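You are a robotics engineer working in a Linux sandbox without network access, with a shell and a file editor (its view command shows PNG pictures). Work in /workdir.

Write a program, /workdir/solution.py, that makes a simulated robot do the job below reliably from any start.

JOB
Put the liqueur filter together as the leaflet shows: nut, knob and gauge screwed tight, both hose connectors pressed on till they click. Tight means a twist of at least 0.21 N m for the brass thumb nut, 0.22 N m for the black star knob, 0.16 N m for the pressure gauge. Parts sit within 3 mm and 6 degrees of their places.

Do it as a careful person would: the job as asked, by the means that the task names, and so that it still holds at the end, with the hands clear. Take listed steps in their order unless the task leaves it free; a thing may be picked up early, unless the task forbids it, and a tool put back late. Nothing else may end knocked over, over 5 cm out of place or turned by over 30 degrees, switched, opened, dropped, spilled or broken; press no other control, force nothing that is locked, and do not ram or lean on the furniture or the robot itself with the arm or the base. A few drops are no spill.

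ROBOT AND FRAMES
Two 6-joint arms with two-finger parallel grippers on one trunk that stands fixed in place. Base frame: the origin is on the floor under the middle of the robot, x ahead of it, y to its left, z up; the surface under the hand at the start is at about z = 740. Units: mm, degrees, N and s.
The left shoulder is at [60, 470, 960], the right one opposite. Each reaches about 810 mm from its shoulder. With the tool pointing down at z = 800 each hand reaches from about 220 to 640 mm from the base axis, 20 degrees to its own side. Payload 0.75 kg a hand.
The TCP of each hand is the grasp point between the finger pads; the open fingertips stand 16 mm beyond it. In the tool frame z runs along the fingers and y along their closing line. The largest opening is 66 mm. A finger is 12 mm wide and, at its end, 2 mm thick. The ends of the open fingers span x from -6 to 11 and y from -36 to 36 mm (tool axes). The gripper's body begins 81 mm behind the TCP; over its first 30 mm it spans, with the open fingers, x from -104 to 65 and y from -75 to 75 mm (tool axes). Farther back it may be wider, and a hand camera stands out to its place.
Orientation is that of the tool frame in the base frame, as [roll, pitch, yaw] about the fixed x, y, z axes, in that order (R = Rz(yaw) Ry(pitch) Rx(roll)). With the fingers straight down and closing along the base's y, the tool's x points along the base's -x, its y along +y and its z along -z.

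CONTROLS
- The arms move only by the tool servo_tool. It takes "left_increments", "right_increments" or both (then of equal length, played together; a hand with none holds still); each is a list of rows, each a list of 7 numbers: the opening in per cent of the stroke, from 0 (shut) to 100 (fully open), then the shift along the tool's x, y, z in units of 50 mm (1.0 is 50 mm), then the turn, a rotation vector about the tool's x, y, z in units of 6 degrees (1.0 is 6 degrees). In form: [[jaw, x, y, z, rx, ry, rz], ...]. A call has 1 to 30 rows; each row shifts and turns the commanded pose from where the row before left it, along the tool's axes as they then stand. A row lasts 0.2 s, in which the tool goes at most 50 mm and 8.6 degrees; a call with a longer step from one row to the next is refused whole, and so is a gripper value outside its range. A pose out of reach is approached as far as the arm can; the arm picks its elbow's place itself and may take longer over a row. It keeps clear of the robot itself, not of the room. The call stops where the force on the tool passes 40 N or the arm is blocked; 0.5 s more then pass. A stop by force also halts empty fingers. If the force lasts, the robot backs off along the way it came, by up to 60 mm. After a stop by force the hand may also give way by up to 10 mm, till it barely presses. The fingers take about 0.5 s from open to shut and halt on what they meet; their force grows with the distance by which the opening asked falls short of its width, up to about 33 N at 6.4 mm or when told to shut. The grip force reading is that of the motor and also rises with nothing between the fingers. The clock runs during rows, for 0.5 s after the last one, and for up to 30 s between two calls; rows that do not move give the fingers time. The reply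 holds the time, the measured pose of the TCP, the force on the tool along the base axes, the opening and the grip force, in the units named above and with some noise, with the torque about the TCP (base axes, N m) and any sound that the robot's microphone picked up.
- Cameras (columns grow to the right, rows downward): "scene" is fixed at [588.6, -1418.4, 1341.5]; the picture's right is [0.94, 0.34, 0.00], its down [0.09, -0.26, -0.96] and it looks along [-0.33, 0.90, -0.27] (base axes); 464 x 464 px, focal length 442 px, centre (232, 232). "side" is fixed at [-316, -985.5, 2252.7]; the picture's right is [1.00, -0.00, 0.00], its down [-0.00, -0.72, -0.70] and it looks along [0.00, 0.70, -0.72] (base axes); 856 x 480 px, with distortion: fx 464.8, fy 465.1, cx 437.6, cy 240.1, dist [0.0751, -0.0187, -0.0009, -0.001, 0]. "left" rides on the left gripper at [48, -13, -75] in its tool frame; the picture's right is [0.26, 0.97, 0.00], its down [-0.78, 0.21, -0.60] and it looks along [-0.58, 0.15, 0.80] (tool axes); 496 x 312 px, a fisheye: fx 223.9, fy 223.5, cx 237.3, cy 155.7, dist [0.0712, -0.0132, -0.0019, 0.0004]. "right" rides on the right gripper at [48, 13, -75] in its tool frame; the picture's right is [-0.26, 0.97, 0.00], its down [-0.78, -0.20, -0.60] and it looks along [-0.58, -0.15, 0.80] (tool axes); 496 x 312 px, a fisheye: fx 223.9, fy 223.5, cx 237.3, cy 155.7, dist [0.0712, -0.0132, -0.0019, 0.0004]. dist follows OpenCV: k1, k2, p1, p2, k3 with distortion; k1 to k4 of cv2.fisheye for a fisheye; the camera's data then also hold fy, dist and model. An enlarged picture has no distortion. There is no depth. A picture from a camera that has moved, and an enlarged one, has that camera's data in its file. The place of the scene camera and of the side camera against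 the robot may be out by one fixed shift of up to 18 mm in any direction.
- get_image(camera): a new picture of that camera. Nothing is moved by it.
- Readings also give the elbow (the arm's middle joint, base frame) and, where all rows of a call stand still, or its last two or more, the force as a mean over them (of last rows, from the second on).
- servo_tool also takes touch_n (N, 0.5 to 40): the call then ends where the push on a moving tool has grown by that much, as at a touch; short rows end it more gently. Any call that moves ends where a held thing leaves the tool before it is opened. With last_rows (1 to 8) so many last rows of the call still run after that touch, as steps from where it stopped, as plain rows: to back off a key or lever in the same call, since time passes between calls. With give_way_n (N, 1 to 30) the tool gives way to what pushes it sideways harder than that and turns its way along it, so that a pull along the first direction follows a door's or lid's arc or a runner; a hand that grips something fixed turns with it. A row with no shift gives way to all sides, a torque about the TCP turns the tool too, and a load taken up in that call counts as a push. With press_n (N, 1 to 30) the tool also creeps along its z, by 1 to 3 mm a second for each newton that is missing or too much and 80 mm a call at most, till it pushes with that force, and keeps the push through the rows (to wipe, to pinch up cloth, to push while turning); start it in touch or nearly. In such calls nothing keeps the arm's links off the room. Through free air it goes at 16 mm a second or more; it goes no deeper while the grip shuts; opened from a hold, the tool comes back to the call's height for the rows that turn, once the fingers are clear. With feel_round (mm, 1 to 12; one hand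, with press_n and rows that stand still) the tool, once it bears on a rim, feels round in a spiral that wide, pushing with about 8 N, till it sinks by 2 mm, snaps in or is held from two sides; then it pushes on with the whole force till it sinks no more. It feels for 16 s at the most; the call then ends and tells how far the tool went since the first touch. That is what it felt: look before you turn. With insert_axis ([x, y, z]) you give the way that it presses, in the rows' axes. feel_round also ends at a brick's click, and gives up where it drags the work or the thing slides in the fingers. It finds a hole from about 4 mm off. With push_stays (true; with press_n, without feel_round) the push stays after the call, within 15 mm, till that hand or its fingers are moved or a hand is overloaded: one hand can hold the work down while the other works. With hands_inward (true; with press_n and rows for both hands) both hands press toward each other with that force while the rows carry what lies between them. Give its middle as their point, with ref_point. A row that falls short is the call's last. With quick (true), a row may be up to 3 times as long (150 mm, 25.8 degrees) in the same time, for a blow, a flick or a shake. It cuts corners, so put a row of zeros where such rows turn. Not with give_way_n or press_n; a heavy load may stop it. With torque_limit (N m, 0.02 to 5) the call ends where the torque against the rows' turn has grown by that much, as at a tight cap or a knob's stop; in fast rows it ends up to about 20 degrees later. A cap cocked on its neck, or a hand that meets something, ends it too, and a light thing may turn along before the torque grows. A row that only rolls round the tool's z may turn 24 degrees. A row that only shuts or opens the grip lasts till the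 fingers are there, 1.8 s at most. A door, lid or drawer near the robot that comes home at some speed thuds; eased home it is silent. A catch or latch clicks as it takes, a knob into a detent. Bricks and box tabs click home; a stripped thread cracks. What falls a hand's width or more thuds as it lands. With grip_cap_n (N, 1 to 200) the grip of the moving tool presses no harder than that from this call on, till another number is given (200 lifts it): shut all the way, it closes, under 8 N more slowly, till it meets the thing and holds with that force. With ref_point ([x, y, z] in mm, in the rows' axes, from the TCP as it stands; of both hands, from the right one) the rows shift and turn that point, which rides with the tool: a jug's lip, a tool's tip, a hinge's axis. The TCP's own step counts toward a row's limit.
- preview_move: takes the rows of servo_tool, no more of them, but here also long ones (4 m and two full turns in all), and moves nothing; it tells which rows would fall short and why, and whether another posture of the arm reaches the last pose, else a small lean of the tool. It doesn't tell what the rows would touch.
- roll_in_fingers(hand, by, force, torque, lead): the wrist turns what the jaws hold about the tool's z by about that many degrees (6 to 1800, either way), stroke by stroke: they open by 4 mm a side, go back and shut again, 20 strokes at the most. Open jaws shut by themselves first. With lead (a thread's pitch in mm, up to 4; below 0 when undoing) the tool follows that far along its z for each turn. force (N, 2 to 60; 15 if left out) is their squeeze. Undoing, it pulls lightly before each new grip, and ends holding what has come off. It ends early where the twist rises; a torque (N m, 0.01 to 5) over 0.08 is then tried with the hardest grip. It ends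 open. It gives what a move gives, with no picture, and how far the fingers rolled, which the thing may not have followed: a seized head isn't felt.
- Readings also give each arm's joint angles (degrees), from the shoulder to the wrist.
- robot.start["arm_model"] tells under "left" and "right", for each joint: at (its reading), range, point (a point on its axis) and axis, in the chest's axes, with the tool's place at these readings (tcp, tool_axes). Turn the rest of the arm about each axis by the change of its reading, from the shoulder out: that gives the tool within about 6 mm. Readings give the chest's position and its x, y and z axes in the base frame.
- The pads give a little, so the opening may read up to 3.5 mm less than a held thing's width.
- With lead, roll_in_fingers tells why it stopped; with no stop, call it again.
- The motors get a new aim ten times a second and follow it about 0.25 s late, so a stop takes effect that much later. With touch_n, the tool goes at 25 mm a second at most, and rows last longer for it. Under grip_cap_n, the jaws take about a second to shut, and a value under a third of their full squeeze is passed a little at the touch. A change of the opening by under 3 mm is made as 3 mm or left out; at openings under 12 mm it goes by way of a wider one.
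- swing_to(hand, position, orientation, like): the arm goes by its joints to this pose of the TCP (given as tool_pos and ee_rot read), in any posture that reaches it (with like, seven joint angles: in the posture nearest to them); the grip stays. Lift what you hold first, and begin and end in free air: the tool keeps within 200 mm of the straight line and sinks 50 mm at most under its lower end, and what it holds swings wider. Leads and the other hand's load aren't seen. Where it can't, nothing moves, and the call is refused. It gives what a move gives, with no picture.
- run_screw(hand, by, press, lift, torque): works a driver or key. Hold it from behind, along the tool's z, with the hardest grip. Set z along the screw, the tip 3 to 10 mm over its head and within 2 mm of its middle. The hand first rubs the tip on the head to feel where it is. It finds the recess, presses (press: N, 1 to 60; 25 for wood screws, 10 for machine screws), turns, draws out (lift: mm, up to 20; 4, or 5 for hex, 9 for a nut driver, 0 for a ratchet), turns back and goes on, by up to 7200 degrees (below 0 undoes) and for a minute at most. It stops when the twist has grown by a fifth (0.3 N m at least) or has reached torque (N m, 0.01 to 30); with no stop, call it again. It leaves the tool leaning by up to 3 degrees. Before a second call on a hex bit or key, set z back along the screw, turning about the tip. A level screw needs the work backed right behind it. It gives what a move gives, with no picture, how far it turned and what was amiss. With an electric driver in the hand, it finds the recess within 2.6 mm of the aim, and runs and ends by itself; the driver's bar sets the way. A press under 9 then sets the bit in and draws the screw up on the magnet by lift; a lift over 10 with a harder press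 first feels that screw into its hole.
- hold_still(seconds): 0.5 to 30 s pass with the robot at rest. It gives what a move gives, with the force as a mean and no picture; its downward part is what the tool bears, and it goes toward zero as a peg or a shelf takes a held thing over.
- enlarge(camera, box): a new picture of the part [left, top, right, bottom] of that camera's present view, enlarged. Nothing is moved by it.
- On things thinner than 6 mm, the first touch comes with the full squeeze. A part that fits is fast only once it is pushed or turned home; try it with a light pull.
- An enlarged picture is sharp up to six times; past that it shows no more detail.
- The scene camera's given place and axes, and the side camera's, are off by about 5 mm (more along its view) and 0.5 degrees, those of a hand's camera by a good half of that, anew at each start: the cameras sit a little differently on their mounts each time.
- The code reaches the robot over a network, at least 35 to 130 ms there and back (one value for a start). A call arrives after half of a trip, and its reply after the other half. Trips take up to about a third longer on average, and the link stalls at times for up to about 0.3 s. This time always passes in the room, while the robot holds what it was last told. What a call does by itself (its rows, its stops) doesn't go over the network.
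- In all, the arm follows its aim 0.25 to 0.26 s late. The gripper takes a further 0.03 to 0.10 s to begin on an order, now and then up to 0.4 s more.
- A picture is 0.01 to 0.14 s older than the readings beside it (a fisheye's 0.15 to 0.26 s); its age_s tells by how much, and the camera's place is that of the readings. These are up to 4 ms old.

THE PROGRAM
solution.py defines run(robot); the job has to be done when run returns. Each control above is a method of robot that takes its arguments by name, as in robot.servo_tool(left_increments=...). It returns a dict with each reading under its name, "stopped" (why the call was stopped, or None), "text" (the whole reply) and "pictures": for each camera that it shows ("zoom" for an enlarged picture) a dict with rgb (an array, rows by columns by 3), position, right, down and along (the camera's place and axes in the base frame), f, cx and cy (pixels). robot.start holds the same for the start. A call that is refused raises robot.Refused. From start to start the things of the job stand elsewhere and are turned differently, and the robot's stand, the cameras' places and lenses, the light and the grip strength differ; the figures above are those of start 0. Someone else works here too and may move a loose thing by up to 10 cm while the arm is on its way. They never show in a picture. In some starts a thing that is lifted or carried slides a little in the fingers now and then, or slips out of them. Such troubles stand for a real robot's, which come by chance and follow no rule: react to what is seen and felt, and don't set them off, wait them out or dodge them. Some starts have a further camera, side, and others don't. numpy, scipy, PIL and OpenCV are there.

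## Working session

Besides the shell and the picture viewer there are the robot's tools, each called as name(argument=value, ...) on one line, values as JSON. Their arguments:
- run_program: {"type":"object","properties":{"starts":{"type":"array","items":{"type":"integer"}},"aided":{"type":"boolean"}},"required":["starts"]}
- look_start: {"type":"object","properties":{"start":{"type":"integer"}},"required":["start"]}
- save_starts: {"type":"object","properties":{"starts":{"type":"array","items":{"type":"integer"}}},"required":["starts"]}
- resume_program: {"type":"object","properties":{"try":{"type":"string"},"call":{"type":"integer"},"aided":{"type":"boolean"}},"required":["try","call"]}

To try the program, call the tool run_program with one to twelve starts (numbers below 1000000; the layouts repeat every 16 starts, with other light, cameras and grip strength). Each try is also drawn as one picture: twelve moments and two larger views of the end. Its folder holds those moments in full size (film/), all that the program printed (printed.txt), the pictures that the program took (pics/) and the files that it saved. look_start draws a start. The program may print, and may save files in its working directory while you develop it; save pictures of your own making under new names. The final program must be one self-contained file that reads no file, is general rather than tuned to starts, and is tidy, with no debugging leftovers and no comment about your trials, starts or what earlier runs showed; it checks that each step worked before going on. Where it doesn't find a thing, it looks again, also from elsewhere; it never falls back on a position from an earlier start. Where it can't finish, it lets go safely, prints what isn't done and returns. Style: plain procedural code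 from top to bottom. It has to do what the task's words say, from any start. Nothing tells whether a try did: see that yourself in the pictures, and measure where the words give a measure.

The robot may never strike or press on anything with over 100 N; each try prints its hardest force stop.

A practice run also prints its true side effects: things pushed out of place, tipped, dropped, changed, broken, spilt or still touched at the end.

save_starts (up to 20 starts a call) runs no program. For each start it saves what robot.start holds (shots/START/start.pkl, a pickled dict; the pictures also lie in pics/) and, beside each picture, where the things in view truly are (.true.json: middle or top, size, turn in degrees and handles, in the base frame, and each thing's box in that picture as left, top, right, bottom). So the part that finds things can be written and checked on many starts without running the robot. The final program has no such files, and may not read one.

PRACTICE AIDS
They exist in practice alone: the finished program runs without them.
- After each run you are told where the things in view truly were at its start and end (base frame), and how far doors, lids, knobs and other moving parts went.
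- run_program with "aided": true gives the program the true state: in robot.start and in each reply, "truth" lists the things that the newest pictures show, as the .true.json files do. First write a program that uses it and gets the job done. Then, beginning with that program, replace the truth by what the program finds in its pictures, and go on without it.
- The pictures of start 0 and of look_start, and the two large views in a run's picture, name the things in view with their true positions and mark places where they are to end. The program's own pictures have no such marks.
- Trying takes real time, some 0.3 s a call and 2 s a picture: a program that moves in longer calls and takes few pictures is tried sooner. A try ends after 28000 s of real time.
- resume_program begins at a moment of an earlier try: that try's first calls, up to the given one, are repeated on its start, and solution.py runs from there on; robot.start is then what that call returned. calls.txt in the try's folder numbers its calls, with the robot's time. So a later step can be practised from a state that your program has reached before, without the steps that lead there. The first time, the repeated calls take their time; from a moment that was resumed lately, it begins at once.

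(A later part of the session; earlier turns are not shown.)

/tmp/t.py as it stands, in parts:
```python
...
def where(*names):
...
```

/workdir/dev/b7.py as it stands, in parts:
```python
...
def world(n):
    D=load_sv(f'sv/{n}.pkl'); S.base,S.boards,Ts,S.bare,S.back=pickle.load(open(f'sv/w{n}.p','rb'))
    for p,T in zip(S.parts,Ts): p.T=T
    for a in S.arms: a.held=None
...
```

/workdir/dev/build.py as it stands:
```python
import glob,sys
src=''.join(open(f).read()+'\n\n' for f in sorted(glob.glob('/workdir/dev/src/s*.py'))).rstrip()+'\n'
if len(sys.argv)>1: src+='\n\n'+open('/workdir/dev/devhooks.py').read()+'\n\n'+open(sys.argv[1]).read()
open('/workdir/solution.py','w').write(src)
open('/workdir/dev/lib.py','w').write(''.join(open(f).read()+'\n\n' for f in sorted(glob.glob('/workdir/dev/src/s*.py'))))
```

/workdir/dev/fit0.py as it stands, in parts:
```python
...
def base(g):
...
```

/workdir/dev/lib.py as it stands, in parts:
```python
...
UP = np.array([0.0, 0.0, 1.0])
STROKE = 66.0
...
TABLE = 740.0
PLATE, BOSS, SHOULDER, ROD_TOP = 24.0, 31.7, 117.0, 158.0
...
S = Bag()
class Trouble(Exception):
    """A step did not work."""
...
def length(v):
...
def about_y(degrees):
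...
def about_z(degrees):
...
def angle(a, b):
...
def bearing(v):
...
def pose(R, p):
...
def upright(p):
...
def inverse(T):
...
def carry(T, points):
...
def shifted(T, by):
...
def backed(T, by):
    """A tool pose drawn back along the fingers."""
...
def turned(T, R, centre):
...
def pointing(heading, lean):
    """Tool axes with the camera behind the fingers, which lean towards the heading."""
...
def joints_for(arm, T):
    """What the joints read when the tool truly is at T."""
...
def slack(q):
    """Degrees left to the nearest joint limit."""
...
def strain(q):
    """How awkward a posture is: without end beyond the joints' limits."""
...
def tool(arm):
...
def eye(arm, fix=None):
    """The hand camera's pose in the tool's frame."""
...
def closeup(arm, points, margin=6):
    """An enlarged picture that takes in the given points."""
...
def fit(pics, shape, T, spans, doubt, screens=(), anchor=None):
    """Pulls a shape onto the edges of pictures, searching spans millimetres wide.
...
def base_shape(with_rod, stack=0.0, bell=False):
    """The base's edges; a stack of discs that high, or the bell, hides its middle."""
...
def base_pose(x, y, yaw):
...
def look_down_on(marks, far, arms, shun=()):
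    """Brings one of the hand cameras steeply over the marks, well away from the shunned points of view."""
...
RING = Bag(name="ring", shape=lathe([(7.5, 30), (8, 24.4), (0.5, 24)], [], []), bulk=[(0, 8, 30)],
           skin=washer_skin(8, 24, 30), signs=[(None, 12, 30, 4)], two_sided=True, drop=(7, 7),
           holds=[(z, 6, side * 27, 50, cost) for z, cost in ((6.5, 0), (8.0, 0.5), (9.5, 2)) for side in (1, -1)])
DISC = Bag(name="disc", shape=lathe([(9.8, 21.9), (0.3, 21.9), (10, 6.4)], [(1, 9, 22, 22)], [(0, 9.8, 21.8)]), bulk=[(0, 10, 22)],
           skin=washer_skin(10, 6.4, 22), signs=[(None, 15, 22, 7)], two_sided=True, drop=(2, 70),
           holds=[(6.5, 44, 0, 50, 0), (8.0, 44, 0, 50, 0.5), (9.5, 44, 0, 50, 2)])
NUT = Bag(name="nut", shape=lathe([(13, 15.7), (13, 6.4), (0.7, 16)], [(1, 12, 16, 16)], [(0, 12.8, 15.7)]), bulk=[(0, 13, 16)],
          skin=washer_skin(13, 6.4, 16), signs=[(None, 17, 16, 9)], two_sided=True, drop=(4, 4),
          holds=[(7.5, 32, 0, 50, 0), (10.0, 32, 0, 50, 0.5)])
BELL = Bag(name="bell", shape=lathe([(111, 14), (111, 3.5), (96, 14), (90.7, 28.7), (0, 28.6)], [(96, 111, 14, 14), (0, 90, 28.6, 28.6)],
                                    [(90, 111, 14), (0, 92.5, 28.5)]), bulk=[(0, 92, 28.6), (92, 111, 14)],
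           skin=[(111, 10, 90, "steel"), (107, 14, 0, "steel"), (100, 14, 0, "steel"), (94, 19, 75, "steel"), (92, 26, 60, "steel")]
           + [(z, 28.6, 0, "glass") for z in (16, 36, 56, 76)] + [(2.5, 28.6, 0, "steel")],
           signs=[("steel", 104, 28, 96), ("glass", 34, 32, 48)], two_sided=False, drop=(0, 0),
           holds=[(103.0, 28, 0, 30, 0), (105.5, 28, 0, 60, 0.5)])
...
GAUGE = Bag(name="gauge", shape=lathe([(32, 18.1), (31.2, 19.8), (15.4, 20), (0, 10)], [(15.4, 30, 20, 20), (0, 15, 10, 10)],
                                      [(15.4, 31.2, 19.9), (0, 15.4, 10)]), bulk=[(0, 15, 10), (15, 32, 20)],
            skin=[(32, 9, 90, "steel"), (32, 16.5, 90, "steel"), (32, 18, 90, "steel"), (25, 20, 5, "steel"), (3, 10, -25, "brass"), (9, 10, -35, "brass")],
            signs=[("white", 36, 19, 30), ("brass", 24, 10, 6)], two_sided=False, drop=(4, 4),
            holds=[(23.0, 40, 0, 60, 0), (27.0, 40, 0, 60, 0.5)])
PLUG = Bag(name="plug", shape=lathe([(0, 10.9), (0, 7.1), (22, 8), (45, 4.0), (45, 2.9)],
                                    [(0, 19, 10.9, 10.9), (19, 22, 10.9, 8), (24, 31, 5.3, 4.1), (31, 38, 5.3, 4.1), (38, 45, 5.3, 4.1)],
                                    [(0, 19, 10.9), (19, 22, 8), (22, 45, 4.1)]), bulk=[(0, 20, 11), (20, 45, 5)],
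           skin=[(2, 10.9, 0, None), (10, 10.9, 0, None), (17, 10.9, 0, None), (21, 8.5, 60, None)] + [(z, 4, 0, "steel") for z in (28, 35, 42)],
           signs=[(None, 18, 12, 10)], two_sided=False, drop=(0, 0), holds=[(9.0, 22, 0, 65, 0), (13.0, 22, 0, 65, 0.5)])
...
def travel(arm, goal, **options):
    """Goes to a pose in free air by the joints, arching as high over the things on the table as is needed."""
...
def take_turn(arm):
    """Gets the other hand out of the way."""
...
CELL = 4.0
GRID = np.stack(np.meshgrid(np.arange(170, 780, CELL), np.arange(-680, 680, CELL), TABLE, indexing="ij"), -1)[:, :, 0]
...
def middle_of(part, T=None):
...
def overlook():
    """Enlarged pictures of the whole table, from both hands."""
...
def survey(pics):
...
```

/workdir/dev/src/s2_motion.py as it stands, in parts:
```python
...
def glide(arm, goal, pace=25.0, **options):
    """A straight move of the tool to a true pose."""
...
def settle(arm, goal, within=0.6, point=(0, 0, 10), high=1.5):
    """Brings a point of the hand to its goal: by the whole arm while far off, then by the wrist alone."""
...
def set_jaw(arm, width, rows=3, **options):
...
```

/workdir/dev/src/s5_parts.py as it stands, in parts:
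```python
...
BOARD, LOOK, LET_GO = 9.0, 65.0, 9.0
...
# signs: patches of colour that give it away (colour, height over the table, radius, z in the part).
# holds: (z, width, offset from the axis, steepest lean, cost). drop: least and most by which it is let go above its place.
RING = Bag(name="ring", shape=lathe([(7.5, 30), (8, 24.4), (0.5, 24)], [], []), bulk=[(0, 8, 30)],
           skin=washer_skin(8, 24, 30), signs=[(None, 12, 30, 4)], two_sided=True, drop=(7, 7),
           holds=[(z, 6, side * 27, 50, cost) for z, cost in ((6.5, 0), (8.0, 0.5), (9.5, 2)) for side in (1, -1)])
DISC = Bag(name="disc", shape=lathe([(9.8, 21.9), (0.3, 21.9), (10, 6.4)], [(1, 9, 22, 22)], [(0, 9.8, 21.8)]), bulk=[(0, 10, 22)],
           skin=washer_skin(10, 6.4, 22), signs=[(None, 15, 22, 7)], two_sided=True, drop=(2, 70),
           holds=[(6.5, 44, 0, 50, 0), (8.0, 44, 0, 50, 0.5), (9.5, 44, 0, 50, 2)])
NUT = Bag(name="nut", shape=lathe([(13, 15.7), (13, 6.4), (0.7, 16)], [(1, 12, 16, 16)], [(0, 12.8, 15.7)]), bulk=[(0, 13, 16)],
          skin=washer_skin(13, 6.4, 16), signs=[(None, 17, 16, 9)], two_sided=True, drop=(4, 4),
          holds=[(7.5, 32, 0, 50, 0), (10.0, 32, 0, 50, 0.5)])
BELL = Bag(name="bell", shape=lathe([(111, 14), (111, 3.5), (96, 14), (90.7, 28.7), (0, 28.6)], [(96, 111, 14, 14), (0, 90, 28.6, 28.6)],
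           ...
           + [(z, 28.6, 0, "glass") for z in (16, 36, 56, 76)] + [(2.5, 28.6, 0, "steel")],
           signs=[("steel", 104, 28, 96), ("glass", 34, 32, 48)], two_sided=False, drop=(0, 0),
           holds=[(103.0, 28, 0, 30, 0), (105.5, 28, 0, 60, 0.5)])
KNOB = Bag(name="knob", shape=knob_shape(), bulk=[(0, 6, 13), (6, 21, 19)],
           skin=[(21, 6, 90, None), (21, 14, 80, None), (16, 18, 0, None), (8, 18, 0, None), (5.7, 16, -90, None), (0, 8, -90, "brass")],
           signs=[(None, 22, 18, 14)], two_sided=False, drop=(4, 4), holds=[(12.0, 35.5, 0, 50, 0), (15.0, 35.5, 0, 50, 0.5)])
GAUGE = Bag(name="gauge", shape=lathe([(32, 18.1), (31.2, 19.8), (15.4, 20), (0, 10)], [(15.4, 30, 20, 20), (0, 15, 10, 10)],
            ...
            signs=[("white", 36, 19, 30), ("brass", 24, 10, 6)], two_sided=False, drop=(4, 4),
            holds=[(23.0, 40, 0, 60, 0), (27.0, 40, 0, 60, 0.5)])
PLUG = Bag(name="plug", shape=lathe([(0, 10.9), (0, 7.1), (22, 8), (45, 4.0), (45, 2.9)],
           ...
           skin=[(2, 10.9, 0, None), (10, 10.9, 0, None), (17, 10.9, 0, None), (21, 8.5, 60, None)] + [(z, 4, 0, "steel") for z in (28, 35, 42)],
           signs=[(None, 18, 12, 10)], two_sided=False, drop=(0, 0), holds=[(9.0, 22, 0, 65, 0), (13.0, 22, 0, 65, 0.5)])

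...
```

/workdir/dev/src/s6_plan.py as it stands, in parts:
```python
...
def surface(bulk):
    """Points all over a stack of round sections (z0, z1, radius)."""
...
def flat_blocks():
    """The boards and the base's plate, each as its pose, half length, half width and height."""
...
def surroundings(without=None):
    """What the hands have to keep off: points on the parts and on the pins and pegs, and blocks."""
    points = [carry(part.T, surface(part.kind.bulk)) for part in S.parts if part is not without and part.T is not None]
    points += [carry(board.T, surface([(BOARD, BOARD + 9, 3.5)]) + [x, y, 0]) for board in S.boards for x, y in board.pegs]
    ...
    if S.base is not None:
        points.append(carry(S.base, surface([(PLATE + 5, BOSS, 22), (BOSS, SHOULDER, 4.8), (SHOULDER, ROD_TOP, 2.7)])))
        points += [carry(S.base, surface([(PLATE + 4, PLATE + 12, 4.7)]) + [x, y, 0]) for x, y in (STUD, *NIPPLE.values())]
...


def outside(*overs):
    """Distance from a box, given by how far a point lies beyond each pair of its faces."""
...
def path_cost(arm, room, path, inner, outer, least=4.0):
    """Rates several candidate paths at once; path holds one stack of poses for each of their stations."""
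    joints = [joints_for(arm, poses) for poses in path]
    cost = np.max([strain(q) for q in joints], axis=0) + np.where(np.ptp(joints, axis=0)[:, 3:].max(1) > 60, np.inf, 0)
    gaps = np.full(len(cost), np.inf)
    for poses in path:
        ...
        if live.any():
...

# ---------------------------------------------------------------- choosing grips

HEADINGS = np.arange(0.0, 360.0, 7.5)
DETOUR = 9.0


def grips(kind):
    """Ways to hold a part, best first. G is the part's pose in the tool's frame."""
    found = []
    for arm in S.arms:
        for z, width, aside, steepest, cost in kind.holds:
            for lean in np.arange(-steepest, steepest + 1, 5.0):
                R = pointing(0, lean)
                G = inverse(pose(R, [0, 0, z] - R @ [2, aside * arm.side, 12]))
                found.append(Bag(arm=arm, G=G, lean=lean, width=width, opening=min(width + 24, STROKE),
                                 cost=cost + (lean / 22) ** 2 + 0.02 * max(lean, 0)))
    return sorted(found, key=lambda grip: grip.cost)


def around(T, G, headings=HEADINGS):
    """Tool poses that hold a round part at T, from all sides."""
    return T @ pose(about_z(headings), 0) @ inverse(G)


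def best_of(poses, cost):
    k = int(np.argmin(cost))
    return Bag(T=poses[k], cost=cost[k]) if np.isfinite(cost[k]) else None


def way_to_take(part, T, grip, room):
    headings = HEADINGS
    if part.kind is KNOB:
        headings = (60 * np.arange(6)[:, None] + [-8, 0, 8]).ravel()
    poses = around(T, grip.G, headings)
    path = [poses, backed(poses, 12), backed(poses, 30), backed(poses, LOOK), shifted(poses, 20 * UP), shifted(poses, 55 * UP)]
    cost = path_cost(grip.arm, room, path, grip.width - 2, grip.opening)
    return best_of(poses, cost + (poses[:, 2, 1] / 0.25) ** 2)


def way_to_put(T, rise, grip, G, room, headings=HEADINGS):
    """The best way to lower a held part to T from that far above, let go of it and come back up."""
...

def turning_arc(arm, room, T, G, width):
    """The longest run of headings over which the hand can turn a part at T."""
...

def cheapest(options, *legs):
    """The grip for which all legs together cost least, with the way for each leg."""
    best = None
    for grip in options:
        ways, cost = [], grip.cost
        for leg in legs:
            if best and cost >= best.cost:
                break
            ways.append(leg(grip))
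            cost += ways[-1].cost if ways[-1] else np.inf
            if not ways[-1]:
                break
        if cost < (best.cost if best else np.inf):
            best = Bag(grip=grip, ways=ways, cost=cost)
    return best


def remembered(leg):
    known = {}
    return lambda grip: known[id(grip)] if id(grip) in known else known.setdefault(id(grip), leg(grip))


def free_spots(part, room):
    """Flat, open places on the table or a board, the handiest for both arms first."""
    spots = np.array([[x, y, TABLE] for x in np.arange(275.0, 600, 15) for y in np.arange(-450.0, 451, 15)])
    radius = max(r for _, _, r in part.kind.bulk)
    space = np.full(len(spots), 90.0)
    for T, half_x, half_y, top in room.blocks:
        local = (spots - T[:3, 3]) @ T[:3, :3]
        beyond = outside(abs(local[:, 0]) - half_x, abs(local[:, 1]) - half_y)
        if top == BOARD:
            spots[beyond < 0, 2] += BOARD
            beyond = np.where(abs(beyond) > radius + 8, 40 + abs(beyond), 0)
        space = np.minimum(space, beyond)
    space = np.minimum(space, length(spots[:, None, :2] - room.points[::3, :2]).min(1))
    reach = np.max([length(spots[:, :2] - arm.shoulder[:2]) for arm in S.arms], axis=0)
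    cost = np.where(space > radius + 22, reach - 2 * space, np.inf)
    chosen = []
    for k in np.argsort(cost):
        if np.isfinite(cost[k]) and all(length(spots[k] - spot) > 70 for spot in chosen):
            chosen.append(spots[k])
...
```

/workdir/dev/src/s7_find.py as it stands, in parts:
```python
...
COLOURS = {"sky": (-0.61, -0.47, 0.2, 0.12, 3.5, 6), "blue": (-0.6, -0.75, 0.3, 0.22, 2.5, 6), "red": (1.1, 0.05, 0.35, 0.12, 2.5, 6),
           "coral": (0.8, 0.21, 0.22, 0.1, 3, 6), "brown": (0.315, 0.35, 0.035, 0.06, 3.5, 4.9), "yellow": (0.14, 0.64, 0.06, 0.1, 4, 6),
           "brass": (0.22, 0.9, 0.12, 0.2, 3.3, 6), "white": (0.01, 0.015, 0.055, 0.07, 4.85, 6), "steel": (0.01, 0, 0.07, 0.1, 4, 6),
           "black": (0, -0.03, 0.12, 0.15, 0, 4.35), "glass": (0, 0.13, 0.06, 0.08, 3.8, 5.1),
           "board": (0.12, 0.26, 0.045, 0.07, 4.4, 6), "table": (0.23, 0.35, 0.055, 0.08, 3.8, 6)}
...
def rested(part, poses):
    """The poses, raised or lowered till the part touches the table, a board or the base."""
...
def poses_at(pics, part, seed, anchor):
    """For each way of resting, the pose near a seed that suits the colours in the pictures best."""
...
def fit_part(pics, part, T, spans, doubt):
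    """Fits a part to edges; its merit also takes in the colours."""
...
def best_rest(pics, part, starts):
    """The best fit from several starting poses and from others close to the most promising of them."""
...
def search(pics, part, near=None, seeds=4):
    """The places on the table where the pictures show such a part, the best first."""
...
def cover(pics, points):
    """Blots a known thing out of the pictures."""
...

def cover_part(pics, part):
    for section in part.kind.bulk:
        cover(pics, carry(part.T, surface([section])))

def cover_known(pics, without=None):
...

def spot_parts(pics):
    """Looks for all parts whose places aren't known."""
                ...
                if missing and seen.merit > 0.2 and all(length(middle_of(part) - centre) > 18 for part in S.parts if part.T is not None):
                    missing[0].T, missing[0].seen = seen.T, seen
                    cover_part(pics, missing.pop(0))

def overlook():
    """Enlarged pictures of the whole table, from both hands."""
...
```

```bash
cd /workdir
python3 - <<'E'
s=open('dev/src/s5_parts.py').read()
s=s.replace("# holds: (z, width, offset from the axis, steepest lean, cost). drop: least and most by which it is let go above its place.",
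"# holds: (z, width, offset from the axis, least and most lean, cost). drops: by how much it may be let go above its place.")
s=s.replace("drop=(7, 7),\n           holds=[(z, 6, side * 27, 50, cost)","drops=(7.5, 9, 10.5),\n           holds=[(z, 6, side * 27, 0, 50, cost)")
s=s.replace("drop=(2, 70),","drops=range(2, 71, 6),").replace("[(6.5, 44, 0, 50, 0), (8.0, 44, 0, 50, 0.5), (9.5, 44, 0, 50, 2)]","[(6.5, 44, 0, 0, 50, 0), (8.0, 44, 0, 0, 50, 0.5), (9.5, 44, 0, 0, 50, 2)]")
s=s.replace("drop=(4, 4)","drops=(4,)").replace("drop=(0, 0)","drops=(0,)")
s=s.replace("[(7.5, 32, 0, 50, 0), (10.0, 32, 0, 50, 0.5)]","[(7.5, 32, 0, 0, 50, 0), (10.0, 32, 0, 0, 50, 0.5)]")
s=s.replace("[(103.0, 28, 0, 30, 0), (105.5, 28, 0, 60, 0.5)]","[(103.0, 28, 0, 0, 30, 0), (105.5, 28, 0, 0, 60, 0.5), (62.0, 57, 0, 55, 135, 3)]")
s=s.replace("holds=[(12.0, 35.5, 0, 50, 0), (15.0, 35.5, 0, 50, 0.5)])","\n           holds=[(12.0, 35.5, 0, 0, 135, 0), (15.0, 35.5, 0, 0, 50, 0.5)])").replace(", \n",",\n")
s=s.replace("[(23.0, 40, 0, 60, 0), (27.0, 40, 0, 60, 0.5)]","[(23.0, 40, 0, 0, 135, 0), (27.0, 40, 0, 0, 60, 0.5)]")
s=s.replace("holds=[(9.0, 22, 0, 65, 0), (13.0, 22, 0, 65, 0.5)])","\n           holds=[(11.0, 22, 0, 0, 135, 0), (14.0, 22, 0, 0, 65, 0.5)])").replace(", \n",",\n")
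open('dev/src/s5_parts.py','w').write(s)

s=open('dev/src/s6_plan.py').read()
s=s.replace('''        points.append(carry(S.base, surface([(PLATE + 5, BOSS, 22), (BOSS, SHOULDER, 4.8), (SHOULDER, ROD_TOP, 2.7)])))''',
'''        blocks += [(S.base @ pose(about_z(way), 0), 21.3, 8.8, BOSS) for way in range(0, 180, 45)]
        points.append(carry(S.base, surface([(BOSS, SHOULDER, 4.8), (SHOULDER, ROD_TOP, 2.7)])))''')
a=s.index('# ---------------------------------------------------------------- choosing grips'); b=s.index('def turning_arc')
s=s[:a]+'''# ---------------------------------------------------------------- choosing grips

HEADINGS = np.arange(0.0, 360.0, 7.5)
DETOUR = 8.0


def grips(kind):
    """Ways to hold a part, best first. G is the part's pose in the tool's frame."""
    found = []
    for arm in S.arms:
        for z, width, aside, least, most, cost in kind.holds:
            for lean in [lean for lean in np.arange(-most, most + 1, 5.0) if least <= abs(lean) and (abs(lean) < 70 or lean % 15 == 0)]:
                R = pointing(0, lean)
                G = inverse(pose(R, [0, 0, z] - R @ [2, aside * arm.side, 12]))
                found.append(Bag(arm=arm, G=G, lean=lean, z=z, width=width, opening=min(width + 24, STROKE),
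                                 cost=cost + 0.01 * min(max(lean, 0), 50)))
    return sorted(found, key=lambda grip: grip.cost + abs(grip.lean) / 10)


def around(T, G, headings=HEADINGS):
    """Tool poses that hold a round part at T, from all sides."""
    return T @ pose(about_z(headings), 0) @ inverse(G)


def best_way(grip, room, poses, stations, opening):
    """The best of several tool poses, each with a path through the stations. Upright and level hands are preferred."""
    tilt = np.degrees(np.arccos(np.clip(-poses[:, 2, 2], -1, 1)))
    usable = (tilt < 92) & (abs(poses[:, 2, 1]) < 0.6)
    if not usable.any():
        return None
    poses = poses[usable]
    cost = path_cost(grip.arm, room, stations(poses), grip.width - 2, opening) + (tilt[usable] / 31) ** 2 + (poses[:, 2, 1] / 0.25) ** 2
    return Bag(T=poses[cost.argmin()], cost=cost.min()) if np.isfinite(cost.min()) else None


def way_to_take(part, T, grip, room):
    headings = (60 * np.arange(6)[:, None] + [-8, 0, 8]).ravel() if part.kind is KNOB else HEADINGS
    return best_way(grip, room, around(T, grip.G, headings), lambda poses: [backed(poses, back) for back in (0, 12, 30, LOOK)]
                    + [shifted(poses, up * UP) for up in (20, 55)], grip.opening)


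def way_to_put(T, rise, grip, G, room):
    """The best way to lower a held part to T from that far above, let go of it and come back up."""
    return best_way(grip, room, around(T, G), lambda poses: [shifted(poses, up * UP) for up in np.linspace(0, rise, int(2 + rise / 14))],
                    min(grip.width + LET_GO, STROKE))


def way_to_fit(part, grip, G, room):
    """As way_to_put, at the part's place on the base; a part on the rod may be let go above its place."""
    x, y, z = part.place
    best = None
    for drop in part.kind.drops:
        if drop == part.kind.drops[0] or z + drop < SHOULDER - 14:
            way = way_to_put(S.base @ upright([x, y, z + drop]), part.hover - z - drop, grip, G, room)
            if way and (best is None or way.cost + drop / 25 < best.cost):
                best = Bag(T=way.T, cost=way.cost + drop / 25, drop=drop)
    return best


'''+s[b:]
a=s.index('def cheapest')
s=s[:a]+'''def cheapest(options, *legs):
    """The grip for which all legs together cost least, with the way for each leg."""
    best = None
    for grip in options:
        ways, cost = [], grip.cost
        for leg in legs:
            if cost < (best.cost if best else np.inf):
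                ways.append(leg(grip))
                cost += ways[-1].cost if ways[-1] else np.inf
        if cost < (best.cost if best else np.inf):
            best = Bag(grip=grip, ways=ways, cost=cost, stop=None)
    return best


def remembered(leg):
    known = {}
    return lambda grip: known[id(grip)] if id(grip) in known else known.setdefault(id(grip), leg(grip))


def free_spots(room, radius):
    """Flat, open places on the table or a board, the handiest for both arms first."""
    spots = GRID[::3, ::3].reshape(-1, 3).copy()
    space = CELL * cv2.distanceTransform(np.pad(np.uint8(S.bare), 1), cv2.DIST_L2, 5)[1:-1:3, 1:-1:3].ravel() - 10
    for T, half_x, half_y, top in flat_blocks():
        local = abs(carry(inverse(T), spots))
        beyond = outside(local[:, 0] - half_x, local[:, 1] - half_y)
        if top == BOARD:
            spots[beyond < 0, 2] += BOARD
            beyond = np.where(abs(beyond) > radius + 6, 40 + abs(beyond), 0)
        space = np.minimum(space, beyond)
    space = np.minimum(space, length(spots[:, None, :2] - room.points[::4, :2]).min(1))
    reach = np.max([length(spots[:, :2] - arm.shoulder[:2]) for arm in S.arms], axis=0)
    cost = np.where((space > radius + 16) & (spots[:, 0] > 260) & (reach < 950), reach - 2 * np.minimum(space - radius, 60), np.inf)
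    chosen = []
    for k in np.argsort(cost):
        if np.isfinite(cost[k]) and len(chosen) < 8 and all(length(spots[k] - spot) > 75 for spot in chosen):
            chosen.append(spots[k])
    return chosen


def stops_for(part, room):
    """Poses in which a part may be put down to be taken anew: standing, or if it doesn't stand now, lying any way round."""
    radius, height = max(r for _, _, r in part.kind.bulk), part.kind.bulk[-1][1]
    stops = [[upright(spot)] for spot in free_spots(room, radius)]
    if part.T[2, 2] < 0.5 and not part.kind.two_sided:
        stops += [[pose(about_z(way) @ about_y(90), spot + radius * UP) @ upright(-height / 2 * UP) for way in range(0, 360, 30)]
                  for spot in free_spots(room, max(radius, 0.45 * height))]
    return stops


def plan_carry(part, shunned=()):
    """How to take a part and where to bring it: to its place, or to a spot from where another grip gets it there."""
    room, options = surroundings(part), grips(part.kind)
    take = remembered(lambda grip: way_to_take(part, part.T, grip, room))
    fit_on = remembered(lambda grip: way_to_fit(part, grip, grip.G, room))
    firsts = [grip for grip in options if (grip.arm.name, grip.lean) not in shunned]
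    best = cheapest(firsts, take, fit_on)
    if best and best.cost < DETOUR + 4:
        return best
    fallback, tried = None, 0
    for stops in stops_for(part, room):
        if tried >= 3:
            break
        worked = False
        for stop in stops:
            second = cheapest([grip for grip in options if abs(grip.lean) <= 90], lambda grip: way_to_take(part, stop, grip, room), fit_on)
            first = (second or not fallback) and cheapest(firsts, take, lambda grip: way_to_put(stop, 40, grip, grip.G, room))
            if first:
                first.stop, first.cost = stop, first.cost + (second.cost if second else np.inf) + DETOUR
                fallback, worked = fallback or first, worked or bool(second)
                if second and (not best or first.cost < best.cost):
                    best = first
        tried += worked
    if not (best or fallback):
        raise Trouble("no way was found to take it and bring it to its place")
    return best or fallback
'''
open('dev/src/s6_plan.py','w').write(s)
E
python3 dev/build.py; cd dev; (python3 b7.py 16 17 18 19 20 21 > /tmp/a & python3 b7.py 23 24 25 26 28 30 31 >/tmp/b; wait; cat /tmp/a /tmp/b)
```

```text
16  ri:L-40(7) di:L25(2) di:L0(2) di:L0(3) di:L0(3) di:L0(3) di:L0(2) di:L0(2) nu:R-40(5) be:L40(5) kn:R-40(5) ga:L30(2) plug:NONE[76] pl:R60(9) 31
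17  ri:R-40(10) di:L40(8) di:R20(4) di:R30(6) di:L40(7) di:L40(7) di:L40(8) di:R0(2) nu:R-20(2) be:R0(0) kn:R0(0) ga:R-90~>R-50(5) pl:R-50(7) pl:R-90~>R-45(7) 32
18  ri:L0>R-40(9) di:L0(4) di:L-15(3) di:L0(3) di:L0(3) di:L-5(3) di:L0(2) di:L-10(1) nu:L0(2) be:R35(3) kn:R25(3) ga:R20(1) pl:R-90~>L-55(7) plug:NONE[174] 47
19  ri:L-40(8) di:L30(6) di:L30(5) di:L30(5) di:L30(6) di:L30(6) di:L30(6) di:L30(6) nu:R5(1) be:R15(1) kn:R10(1) ga:R15>L-30(2) pl:R-45(7) pl:R45(8) 14
20  ri:L-40(9) di:L20(5) di:L20(5) di:L-20(3) di:L20(5) di:L20(5) di:L20(4) di:L40(5) nu:R10(2) be:R105~>L-50(5) kn:R-20(2) ga:R10(0) pl:R-55(9) plug:NONE[5] 39
21  ri:L-40(6) di:L-40(5) di:R15(4) di:L-40(8) di:L-40(8) di:R30(6) di:L-40(7) di:R0(2) nu:R0(1) be:R0(0) kn:R0(0) ga:R10(0) pl:R-105~>L-45(7) pl:R90~>L-45(7) 37
23  ri:L-40(9) di:L0(3) di:L0(2) di:L0(2) di:L0(1) di:L0(1) di:L0(1) di:L20(3) nu:R-20(3) be:R15(1) kn:R5(1) ga:R-50(6) plug:NONE[24] pl:R65(8) 28
24  ri:L0>R-40(9) di:L25(6) di:R20(6) di:L0>R0(2) di:L0>R0(2) di:L-25(2) di:L-25(3) di:R0(2) nu:R0(1) be:R0(0) kn:R0(0) ga:R-5(0) pl:R50(8) pl:R-90~>L-50(7) 36
25  ri:L0>L-40(8) di:L0(3) di:L0(3) di:L0(3) di:L0(3) di:L0(2) di:L0(2) di:L-30(4) nu:L15(3) be:R30(3) kn:R25(2) ga:R10(1) pl:R-105~>R-50(7) pl:R-55(9) 29
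26  ri:L-40(6) di:L0(4) di:L0(3) di:L-20(3) di:L0(3) di:L0(2) di:L0(3) di:L0(3) nu:R-35(6) be:R40(5) kn:R-35(4) ga:R20(1) pl:R-90~>L-50(7) pl:R-50(9) 23
28  ri:L0>L-40(8) di:L20(6) di:L20(6) di:L-20(3) di:L-20(5) di:L20(5) di:L-20(3) di:L5>R0(2) nu:R-15(2) be:R10(0) kn:R0(0) ga:R-5(0) pl:R-50(8) plug:NONE[-179] 38
30  ri:L-5>R-40(8) di:L5(4) di:L-5(3) di:L5(3) di:L-5(2) di:L10(3) di:L5(2) di:L5(2) nu:R15(2) be:R-120~>R-45(5) kn:R15(1) ga:R-5(0) pl:R-45(7) plug:NONE[14] 55
31  ri:L-40(5) di:L5(4) di:L5(4) di:L10(3) di:L5(2) di:L5(2) di:L5(2) di:L5(2) nu:R0(1) be:R5(0) kn:R0(0) ga:R-5(0) pl:R-90~>R-50(7) pl:R45(7) 34
```

```bash
cd /workdir/dev; cat > b8.py <<'E'
from b7 import *
for n,k in ((16,12),(18,13),(20,13),(23,12),(28,13),(30,13)):
    world(n)
    for p in S.parts[:k]: p.T=S.base@upright(p.place)
    p=S.parts[k]; room=surroundings(p); O=grips(p.kind)
    tk=[(g.arm.name[0],int(g.lean)) for g in O if g.z==11 and way_to_take(p,p.T,g,room)]
    ft=[(g.arm.name[0],int(g.lean)) for g in O if g.z==11 and g.lean%15==0 and way_to_fit(p,g,g.G,room)]
    print(n,middle_of(p).round(),round(angle(p.T[:3,2],UP)),'take',tk,'fit',ft,'spots',len(free_spots(room,11)))
    print('   near',[(q.name,int(length(middle_of(q)-middle_of(p)))) for q in S.parts if q is not p and length(middle_of(q)-middle_of(p))<90],[carry(inverse(b.T),middle_of(p)).round() for b in S.boards[1:]])
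E
python3 b8.py
```

```text
16 [ 423. -150.  758.] 90 take [] fit [('l', 0), ('l', -15), ('l', 15), ('l', -30), ('r', -30), ('l', 30), ('r', 30), ('l', -45), ('r', -45), ('l', 45), ('r', 45), ('l', 60), ('r', 60)] spots 8
   near [] [array([-61., -31.,  18.])]
18 [ 378. -122.  758.] 88 take [] fit [('l', 0), ('l', -15), ('r', -15), ('l', 15), ('r', 15), ('l', -30), ('r', -30), ('l', 30), ('r', 30), ('l', -45), ('r', -45), ('l', 45), ('r', 45), ('l', 60), ('r', 60)] spots 8
   near [] [array([-98.,  11.,  18.])]
20 [ 404. -264.  759.] 91 take [] fit [('r', 0), ('r', -15), ('r', 15), ('l', -30), ('r', -30), ('l', 30), ('r', 30), ('l', -45), ('r', -45), ('l', 45), ('r', 45), ('l', 60), ('r', 60)] spots 8
   near [] [array([-75.,   8.,  19.])]
23 [ 384. -161.  759.] 89 take [] fit [('l', -15), ('r', -15), ('r', 15), ('l', -30), ('r', -30), ('l', 30), ('r', 30), ('l', -45), ('r', -45), ('l', 45), ('r', 45), ('l', 60), ('r', 60)] spots 8
   near [('blue hose connector', 53)] [array([-91.,  66.,  19.])]
28 [ 448. -166.  749.] 93 take [] fit [('l', 0), ('r', 0), ('l', -15), ('r', -15), ('l', 15), ('r', 15), ('l', -30), ('r', -30), ('l', 30), ('r', 30), ('l', -45), ('r', -45), ('l', 45), ('r', 45), ('l', 60), ('r', 60)] spots 8
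   near [] [array([ 10., 110.,   9.])]
30 [ 377. -332.  749.] 95 take [] fit [('l', 0), ('l', -15), ('r', -15), ('l', 15), ('r', 15), ('l', -30), ('r', -30), ('l', 30), ('r', 30), ('l', -45), ('r', -45), ('l', 45), ('r', 45), ('l', 60), ('r', 60)] spots 8
   near [] [array([-104., -104.,    9.])]
```

```bash
cd /workdir; python3 - <<'E'
s=open('dev/src/s6_plan.py').read()
a=s.index('def best_way'); b=s.index('def way_to_put')
s=s[:a]+'''def best_way(grip, room, poses, stations, openings):
    """The best of several tool poses, each with a path through the stations. Upright and level hands are preferred.

    openings lists by how much the fingers open beyond the part, with the least gap allowed and a cost."""
    tilt = np.degrees(np.arccos(np.clip(-poses[:, 2, 2], -1, 1)))
    cost = np.where((tilt < 92) & (abs(poses[:, 2, 1]) < 0.6), (tilt / 31) ** 2 + (poses[:, 2, 1] / 0.25) ** 2, np.inf)
    poses, cost, best = poses[np.isfinite(cost)], cost[np.isfinite(cost)], None
    for play, least, extra in openings:
        if len(poses) and (best is None or best.cost > cost.min() + extra + 2):
            opening = min(grip.width + play, STROKE)
            total = path_cost(grip.arm, room, stations(poses), grip.width - 2, opening, least) + cost + extra
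            if total.min() < (best.cost if best else np.inf):
                best = Bag(T=poses[total.argmin()], cost=total.min(), opening=opening)
    return best


def way_to_take(part, T, grip, room):
    headings = (60 * np.arange(6)[:, None] + [-8, 0, 8]).ravel() if part.kind is KNOB else HEADINGS
    return best_way(grip, room, around(T, grip.G, headings), lambda poses: [backed(poses, back) for back in (0, 12, 30, LOOK)]
                    + [shifted(poses, up * UP) for up in (20, 55)], ((20, 4, 0), (12, 3, 1.5), (7, 0.5, 4)))


'''+s[b:]
s=s.replace('''                    min(grip.width + LET_GO, STROKE))''','''                    [(LET_GO, 4, 0)])''')
s=s.replace("width=width, opening=min(width + 24, STROKE),\n                                 cost=","width=width, cost=")
s=s.replace('''    joints = [joints_for(arm, poses) for poses in path]
    cost = np.max([strain(q) for q in joints], axis=0) + np.where(np.ptp(joints, axis=0)[:, 3:].max(1) > 60, np.inf, 0)''','''    joints = joints_for(arm, np.array(path))
    cost = strain(joints).max(0) + np.where(np.ptp(joints, axis=0)[:, 3:].max(1) > 60, np.inf, 0)''')
s=s.replace('''            if way and (best is None or way.cost + drop / 25 < best.cost):
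                best = Bag(T=way.T, cost=way.cost + drop / 25, drop=drop)
''','''            if way and (best is None or way.cost + drop / 25 < best.cost):
                best = Bag(T=way.T, cost=way.cost + drop / 25, drop=drop)
            elif best:
                break
''')
open('dev/src/s6_plan.py','w').write(s)
s=open('dev/src/s7_find.py').read()
s=s.replace("missing[0].T, missing[0].seen = seen.T, seen","missing[0].T, missing[0].seen = rested(missing[0], seen.T[None])[0], seen")
open('dev/src/s7_find.py','w').write(s)
E
python3 dev/build.py; cd dev; sed -i 's/for p,T in zip(S.parts,Ts): p.T=T/for p,T in zip(S.parts,Ts): p.T=rested(p,T[None])[0]/' b7.py; (python3 b7.py 16 17 18 19 20 21 > /tmp/a & python3 b7.py 23 24 25 26 28 30 31 >/tmp/b; wait; cat /tmp/a /tmp/b | sed -E 's/ di:[^ ]*//g'); python3 -m cProfile -s tottime b7.py 18 | head -22 | cut -c1-150
```

```text
16  ri:L-40(8) nu:R-40(5) be:L40(5) kn:R-40(4) ga:L30(2) pl:R65(19) pl:R60(8) 30
17  ri:R-40(8) nu:R-20(2) be:R0(0) kn:R0(0) ga:R-90~>R-50(5) pl:R-50(7) pl:R65(16) 31
18  ri:L-40(8) nu:L0(1) be:R35(3) kn:R25(2) ga:R20(1) pl:R65(11) pl:R-50(9) 13
19  ri:L-40(8) nu:R5(1) be:R15(1) kn:R10(0) ga:R15>L-30(2) pl:R-45(7) pl:R45(7) 17
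20  ri:L-40(8) nu:R10(2) be:R105~>L-50(5) kn:R-20(2) ga:R10(0) pl:R-50(8) pl:R50(9) 23
21  ri:L-40(6) nu:R0(1) be:R0(0) kn:R0(0) ga:R10(0) pl:R65(11) pl:R-90~>R-55(7) 31
23  ri:L-40(8) nu:R-20(3) be:R15(1) kn:R5(0) ga:R-50(6) pl:R60(11) pl:R65(8) 11
24  ri:L-40(8) nu:R0(1) be:R0(0) kn:R0(0) ga:R-5(0) pl:R50(7) pl:R-50(17) 18
25  ri:L-40(8) nu:L15(2) be:R30(3) kn:R25(2) ga:R10(1) pl:R-50(10) pl:R-55(7) 13
26  ri:L-40(6) nu:R-35(5) be:R40(5) kn:R-35(3) ga:R20(1) pl:R-45>L15(2) pl:R-50(8) 19
28  ri:L-40(8) nu:R-15(2) be:R10(0) kn:R0(0) ga:R-5(0) pl:R-50(7) pl:R-55(10) 11
30  ri:L-40(8) nu:R15(2) be:R-120~>R-45(5) kn:R15(1) ga:R-5(0) pl:R-45(7) pl:R60(12) 31
31  ri:L-40(5) nu:R0(1) be:R5(0) kn:R0(0) ga:R-5(0) pl:R-55(11) pl:R45(7) 11
18  ri:L-40(8) di:L0(3) di:L-15(2) di:L0(2) di:L0(1) di:L-5(1) di:L0(2) di:L-5(1) nu:L0(1) be:R35(3) kn:R25(2) ga:R20(1) pl:R65(11) pl:R-50(9) 16
         4439322 function calls (4424646 primitive calls) in 16.335 seconds

   Ordered by: internal time

   ncalls  tottime  percall  cumtime  percall filename:lineno(function)
   270493    3.195    0.000    3.195    0.000 {method 'reduce' of 'numpy.ufunc' objects}
   479105    1.731    0.000    1.731    0.000 lib.py:843(<genexpr>)
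     8480    1.614    0.000    5.932    0.001 lib.py:846(off_hand)
     8843    1.593    0.000    4.613    0.001 lib.py:869(off_blocks)
    17673    1.165    0.000    1.175    0.000 lib.py:101(carry)
   121987    1.162    0.000    4.218    0.000 lib.py:841(outside)
     8843    0.581    0.000   13.668    0.002 lib.py:878(clearance)
     8843    0.536    0.000    0.536    0.000 {built-in method numpy._core._multiarray_umath.interp}
   121987    0.526    0.000    2.257    0.000 {built-in method builtins.sum}
   256245    0.402    0.000    0.402    0.000 {built-in method builtins.abs}
     8843    0.270    0.000    0.659    0.000 lib.py:860(hand_points)
     4300    0.264    0.000    0.725    0.000 lib.py:150(backward)
    25926    0.259    0.000    1.788    0.000 _linalg.py:2623(norm)
     4300    0.222    0.000   15.079    0.004 lib.py:890(path_cost)
    55926    0.213    0.000    0.456    0.000 lib.py:86(pose)
    71533    0.164    0.000    0.164    0.000 {built-in method numpy.asanyarray}
```

```bash
cd /workdir; cat > dev/src/s8_carry.py <<'E'
# ---------------------------------------------------------------- taking and bringing a part

def body(part, T=None):
    return carry(part.T if T is None else T, surface(part.kind.bulk))


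def move_base(T):
    S.base = base_pose(*T[:2, 3], bearing(T[:, 0]))
    for part in S.parts:
        if part.fitted:
            part.T = S.base @ upright(part.at)


def rise(arm, by, pace=25.0):
    """Straight up, or as far up as the arm gets."""
    here = tool(arm)
    for share in (1, 0.75, 0.5, 0.25):
        if slack(joints_for(arm, shifted(here, share * by * UP))) > -2:
            return glide(arm, shifted(here, share * by * UP), pace)


def adopt(part, found):
    """Takes the best find that isn't another known part for the part."""
    for seen in found:
        centre = middle_of(part, seen.T)
        if seen.merit > 0.2 and all(length(middle_of(known) - centre) > 18 for known in S.parts if known.T is not None):
            part.T = rested(part, seen.T[None])[0]
            return True
    return False


def find_again(part, near):
    """Looks for a part round about a place, and then all over the table."""
    part.T, pics = None, []
    if near is not None:
        marks = np.array([[near[0] + dx, near[1] + dy, TABLE] for dx in (-100, 0, 100) for dy in (-100, 0, 100)])
        for _ in range(2):
            arm = look_down_on(marks, 230, S.arms, [pic.T[:3, 3] for pic in pics])
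            if arm:
                pics.append(closeup(arm, marks, 25))
        cover_known(pics)
    if not (pics and adopt(part, [seen for seen in search(pics, part, near) if seen.merit > 0.28])):
        pics = overlook()
        cover_known(pics)
        if not adopt(part, search(pics, part, seeds=6)):
            raise Trouble("it was not found")


def look_closely(arm, part):
    """The part's pose as the hand sees it from close by, if it is still there."""
    pic = closeup(arm, body(part), 14)
    cover_known([pic], part)
    seen = best_rest([pic], part, [part.T])
    if seen.score < 0.55:
        starts = poses_at([pic], part, middle_of(part), part.kind.bulk[-1][1] / 2)
        rival = best_rest([pic], part, starts) if len(starts) else seen
        seen = rival if rival.merit > 1.2 * seen.merit else seen
    return seen.T if seen.merit > 0.18 else None


def holding(arm, grip):
    return grip.width - 5.5 < arm.width < grip.width + 4.5 and arm.width > 1.2


def look_in_hand(arm):
    """Measures how the held part sits between the fingers."""
    part = arm.held
    pic = closeup(arm, body(part, tool(arm) @ arm.G), 10)
    pic.T, centre = eye(arm), np.array([2.0, 0, 12])
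    starts = [shifted(turned(arm.G, about_y(tip), centre), [x, 0, z]) for tip, x, z in
              ((0, 0, 0), (0, 3, 0), (0, -3, 0), (0, 0, 4), (10, 0, 0), (-10, 0, 0), (22, 0, 0), (-22, 0, 0))]
    best = None
    for k, G in enumerate(starts):
        seen = fit_part([pic], part, G, (3, 2, 1.5, 1, 0.7), (1.0, 5, 1.0, 3, 1.0, 1.5))
        if best is None or seen.merit > best.merit * 1.05:
            best = seen
    if best.merit > 0.1:
        arm.G = best.T
    return best.merit > 0.1


def let_go(arm, width, up):
    arm.held = None
    set_jaw(arm, width + LET_GO)
    rise(arm, up)


def take(part):
    """Picks a part up. Gives the plan for carrying it."""
    shunned = []
    for _ in range(7):
        if part.T is None:
            find_again(part, None)
        plan = plan_carry(part, shunned)
        grip, way, arm, before = plan.grip, plan.ways[0], plan.grip.arm, part.T
        take_turn(arm)
        arm.jaw = way.opening
        travel(arm, backed(way.T, LOOK), rest=3)
        now = look_closely(arm, part)
        if now is None:
            rise(arm, 70)
            find_again(part, middle_of(part))
            continue
        part.T = now
        if length(middle_of(part) - middle_of(part, before)) > 9 or angle(now[:3, 2], before[:3, 2]) > 9:
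            continue
        poses = around(now, grip.G, np.arange(0, 360, 60.0 if part.kind is KNOB else 1.0))
        goal = poses[(poses[:, :3, :3] * way.T[:3, :3]).sum((1, 2)).argmax()]
        glide(arm, backed(goal, 16))
        settle(arm, backed(goal, 16), 0.8)
        glide(arm, goal, 6)
        settle(arm, goal, 0.8, high=1.0)
        set_jaw(arm, 0, 4)
        if holding(arm, grip):
            arm.held, arm.G = part, shifted(inverse(tool(arm)) @ now, 0)
            arm.G[1, 3] = grip.G[1, 3]
            glide(arm, shifted(tool(arm), 12 * UP), 6, free=False)
            rise(arm, 43, 15)
            if holding(arm, grip) and look_in_hand(arm):
                return plan
        arm.held = None
        set_jaw(arm, way.opening)
        glide(arm, backed(goal, LOOK))
        shunned.append((arm.name, grip.lean))
    raise Trouble("it could not be picked up")


def sight_base(arm):
    """The base's pose as the hand sees it from where it is, if it is still there."""
    pic = closeup(arm, carry(S.base, [[x, y, PLATE] for x in (-90, 90) for y in (-58, 58)]))
    for part in S.parts:
        if part.T is not None or part is arm.held:
            cover_part([pic], part, tool(arm) @ arm.G if part is arm.held else part.T)
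    shape = base_shape(True, S.stack, S.bell_on)
    seen = fit([pic], shape, S.base, (5, 3, 2, 1.5, 1, 0.7), (0.3, 0.3, 1.5, 4, 4, 1.0))
    if seen.score < 0.3 or seen.count < 25:
        return None
    move_base(seen.T)
    return seen.T


def lower(arm, goal, touch=4.0, pace=4.0):
    """Goes down to a pose till something is felt. Tells how far short of it the hand stays."""
    for _ in range(3):
        before = tool(arm)[2, 3]
        stopped = glide(arm, goal, pace, free=False, touch_n=touch)
        if not stopped or before - tool(arm)[2, 3] < 1.0:
            break
    return tool(arm)[2, 3] - goal[2, 3]


def put_down(arm, grip, stop):
    part = arm.held
    way = way_to_put(stop, 40, grip, arm.G, surroundings(part))
    if way is None:
        raise Trouble("no way was found to put it down")
    travel(arm, shifted(way.T, 40 * UP))
    glide(arm, shifted(way.T, 8 * UP), 12)
    settle(arm, shifted(way.T, 8 * UP), 1.5)
    lower(arm, shifted(way.T, -2 * UP), 3, 2)
    part.T = stop
    let_go(arm, grip.width, 45)


def hover(arm, grip):
    """Brings the held part over its place. Gives the tool's pose for each height of the part there, and the drop."""
    part = arm.held
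    way = way_to_fit(part, grip, arm.G, surroundings(part))
    if way is None:
        return None
    x, y, z = part.place
    travel(arm, shifted(way.T, (part.hover - z - way.drop) * UP), rest=3)
    base = sight_base(arm)
    if base is None or not holding(arm, grip) or not look_in_hand(arm):
        raise Trouble("the base is gone")
    poses = around(base @ upright([x, y, 0]), arm.G, np.arange(0, 360, 1.0))
    level = poses[(poses[:, :3, :3] * way.T[:3, :3]).sum((1, 2)).argmax()]
    return Bag(at=lambda height: shifted(level, height * base[:3, 2]), drop=way.drop, base=base)


def line_up(arm, goal, mouth=0.0, within=0.35):
    """Brings the held part's hole, at that height in the part, truly to where the goal has it."""
    glide(arm, goal, 10)
    settle(arm, goal, within, carry(arm.G, mouth * UP), high=2.5)
E
python3 - <<'E'
s=open('/workdir/dev/src/s7_find.py').read()
s=s.replace('''def cover_part(pics, part):
    for section in part.kind.bulk:
        cover(pics, carry(part.T, surface([section])))''','''def cover_part(pics, part, T):
    for section in part.kind.bulk:
        cover(pics, carry(T, surface([section])))''')
s=s.replace("            cover_part(pics, part)\n","            cover_part(pics, part, part.T)\n")
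a=s.index('def spot_parts'); b=s.index('def overlook')
s=s[:a]+'''def adopt(part, found):
    """Takes the best find that isn't another known part for the part."""
    for seen in found:
        centre = middle_of(part, seen.T)
        if seen.merit > 0.2 and all(length(middle_of(known) - centre) > 18 for known in S.parts if known.T is not None):
            part.T = rested(part, seen.T[None])[0]
            return True
    return False


def spot_parts(pics):
    """Looks for all parts whose places aren't known."""
    cover_known(pics)
    for kind in (BELL, PLUG, RING, KNOB, NUT, DISC, GAUGE):
        for colour in COLOURS:
            missing = [part for part in S.parts if part.kind is kind and part.colour == colour and part.T is None]
            found = search(pics, missing[0], seeds=len(missing) + 3) if missing else []
            for part in missing:
                if adopt(part, found):
                    cover_part(pics, part, part.T)


'''+s[b:]
open('/workdir/dev/src/s7_find.py','w').write(s)
s=open('/workdir/dev/src/s8_carry.py').read()
a=s.index('def adopt'); b=s.index('def find_again')
open('/workdir/dev/src/s8_carry.py','w').write(s[:a]+s[b:])
E
grep -n "def settle" -A18 dev/src/s2_motion.py | head -5; ls runs | tail -3; sed -n 1,12p runs/015_start31/calls.txt | cut -c1-200
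```

```text
67:def settle(arm, goal, within=0.6, point=(0, 0, 10), high=1.5):
68-    """Brings a point of the hand to its goal: by the whole arm while far off, then by the wrist alone."""
69-    for _ in range(6):
70-        miss = carry(goal, point) - carry(tool(arm), point)
71-        along = abs(miss @ goal[:3, 2])
015_start28
015_start29
015_start31
1 2.8 s servo_tool
2 4.4 s servo_tool
3 4.6 s get_image
4 11.2 s servo_tool
5 12.2 s servo_tool
6 12.2 s get_image
7 12.3 s enlarge
8 12.4 s enlarge
9 15.8 s servo_tool
10 15.8 s get_image
11 15.9 s enlarge
12 20.1 s servo_tool
```

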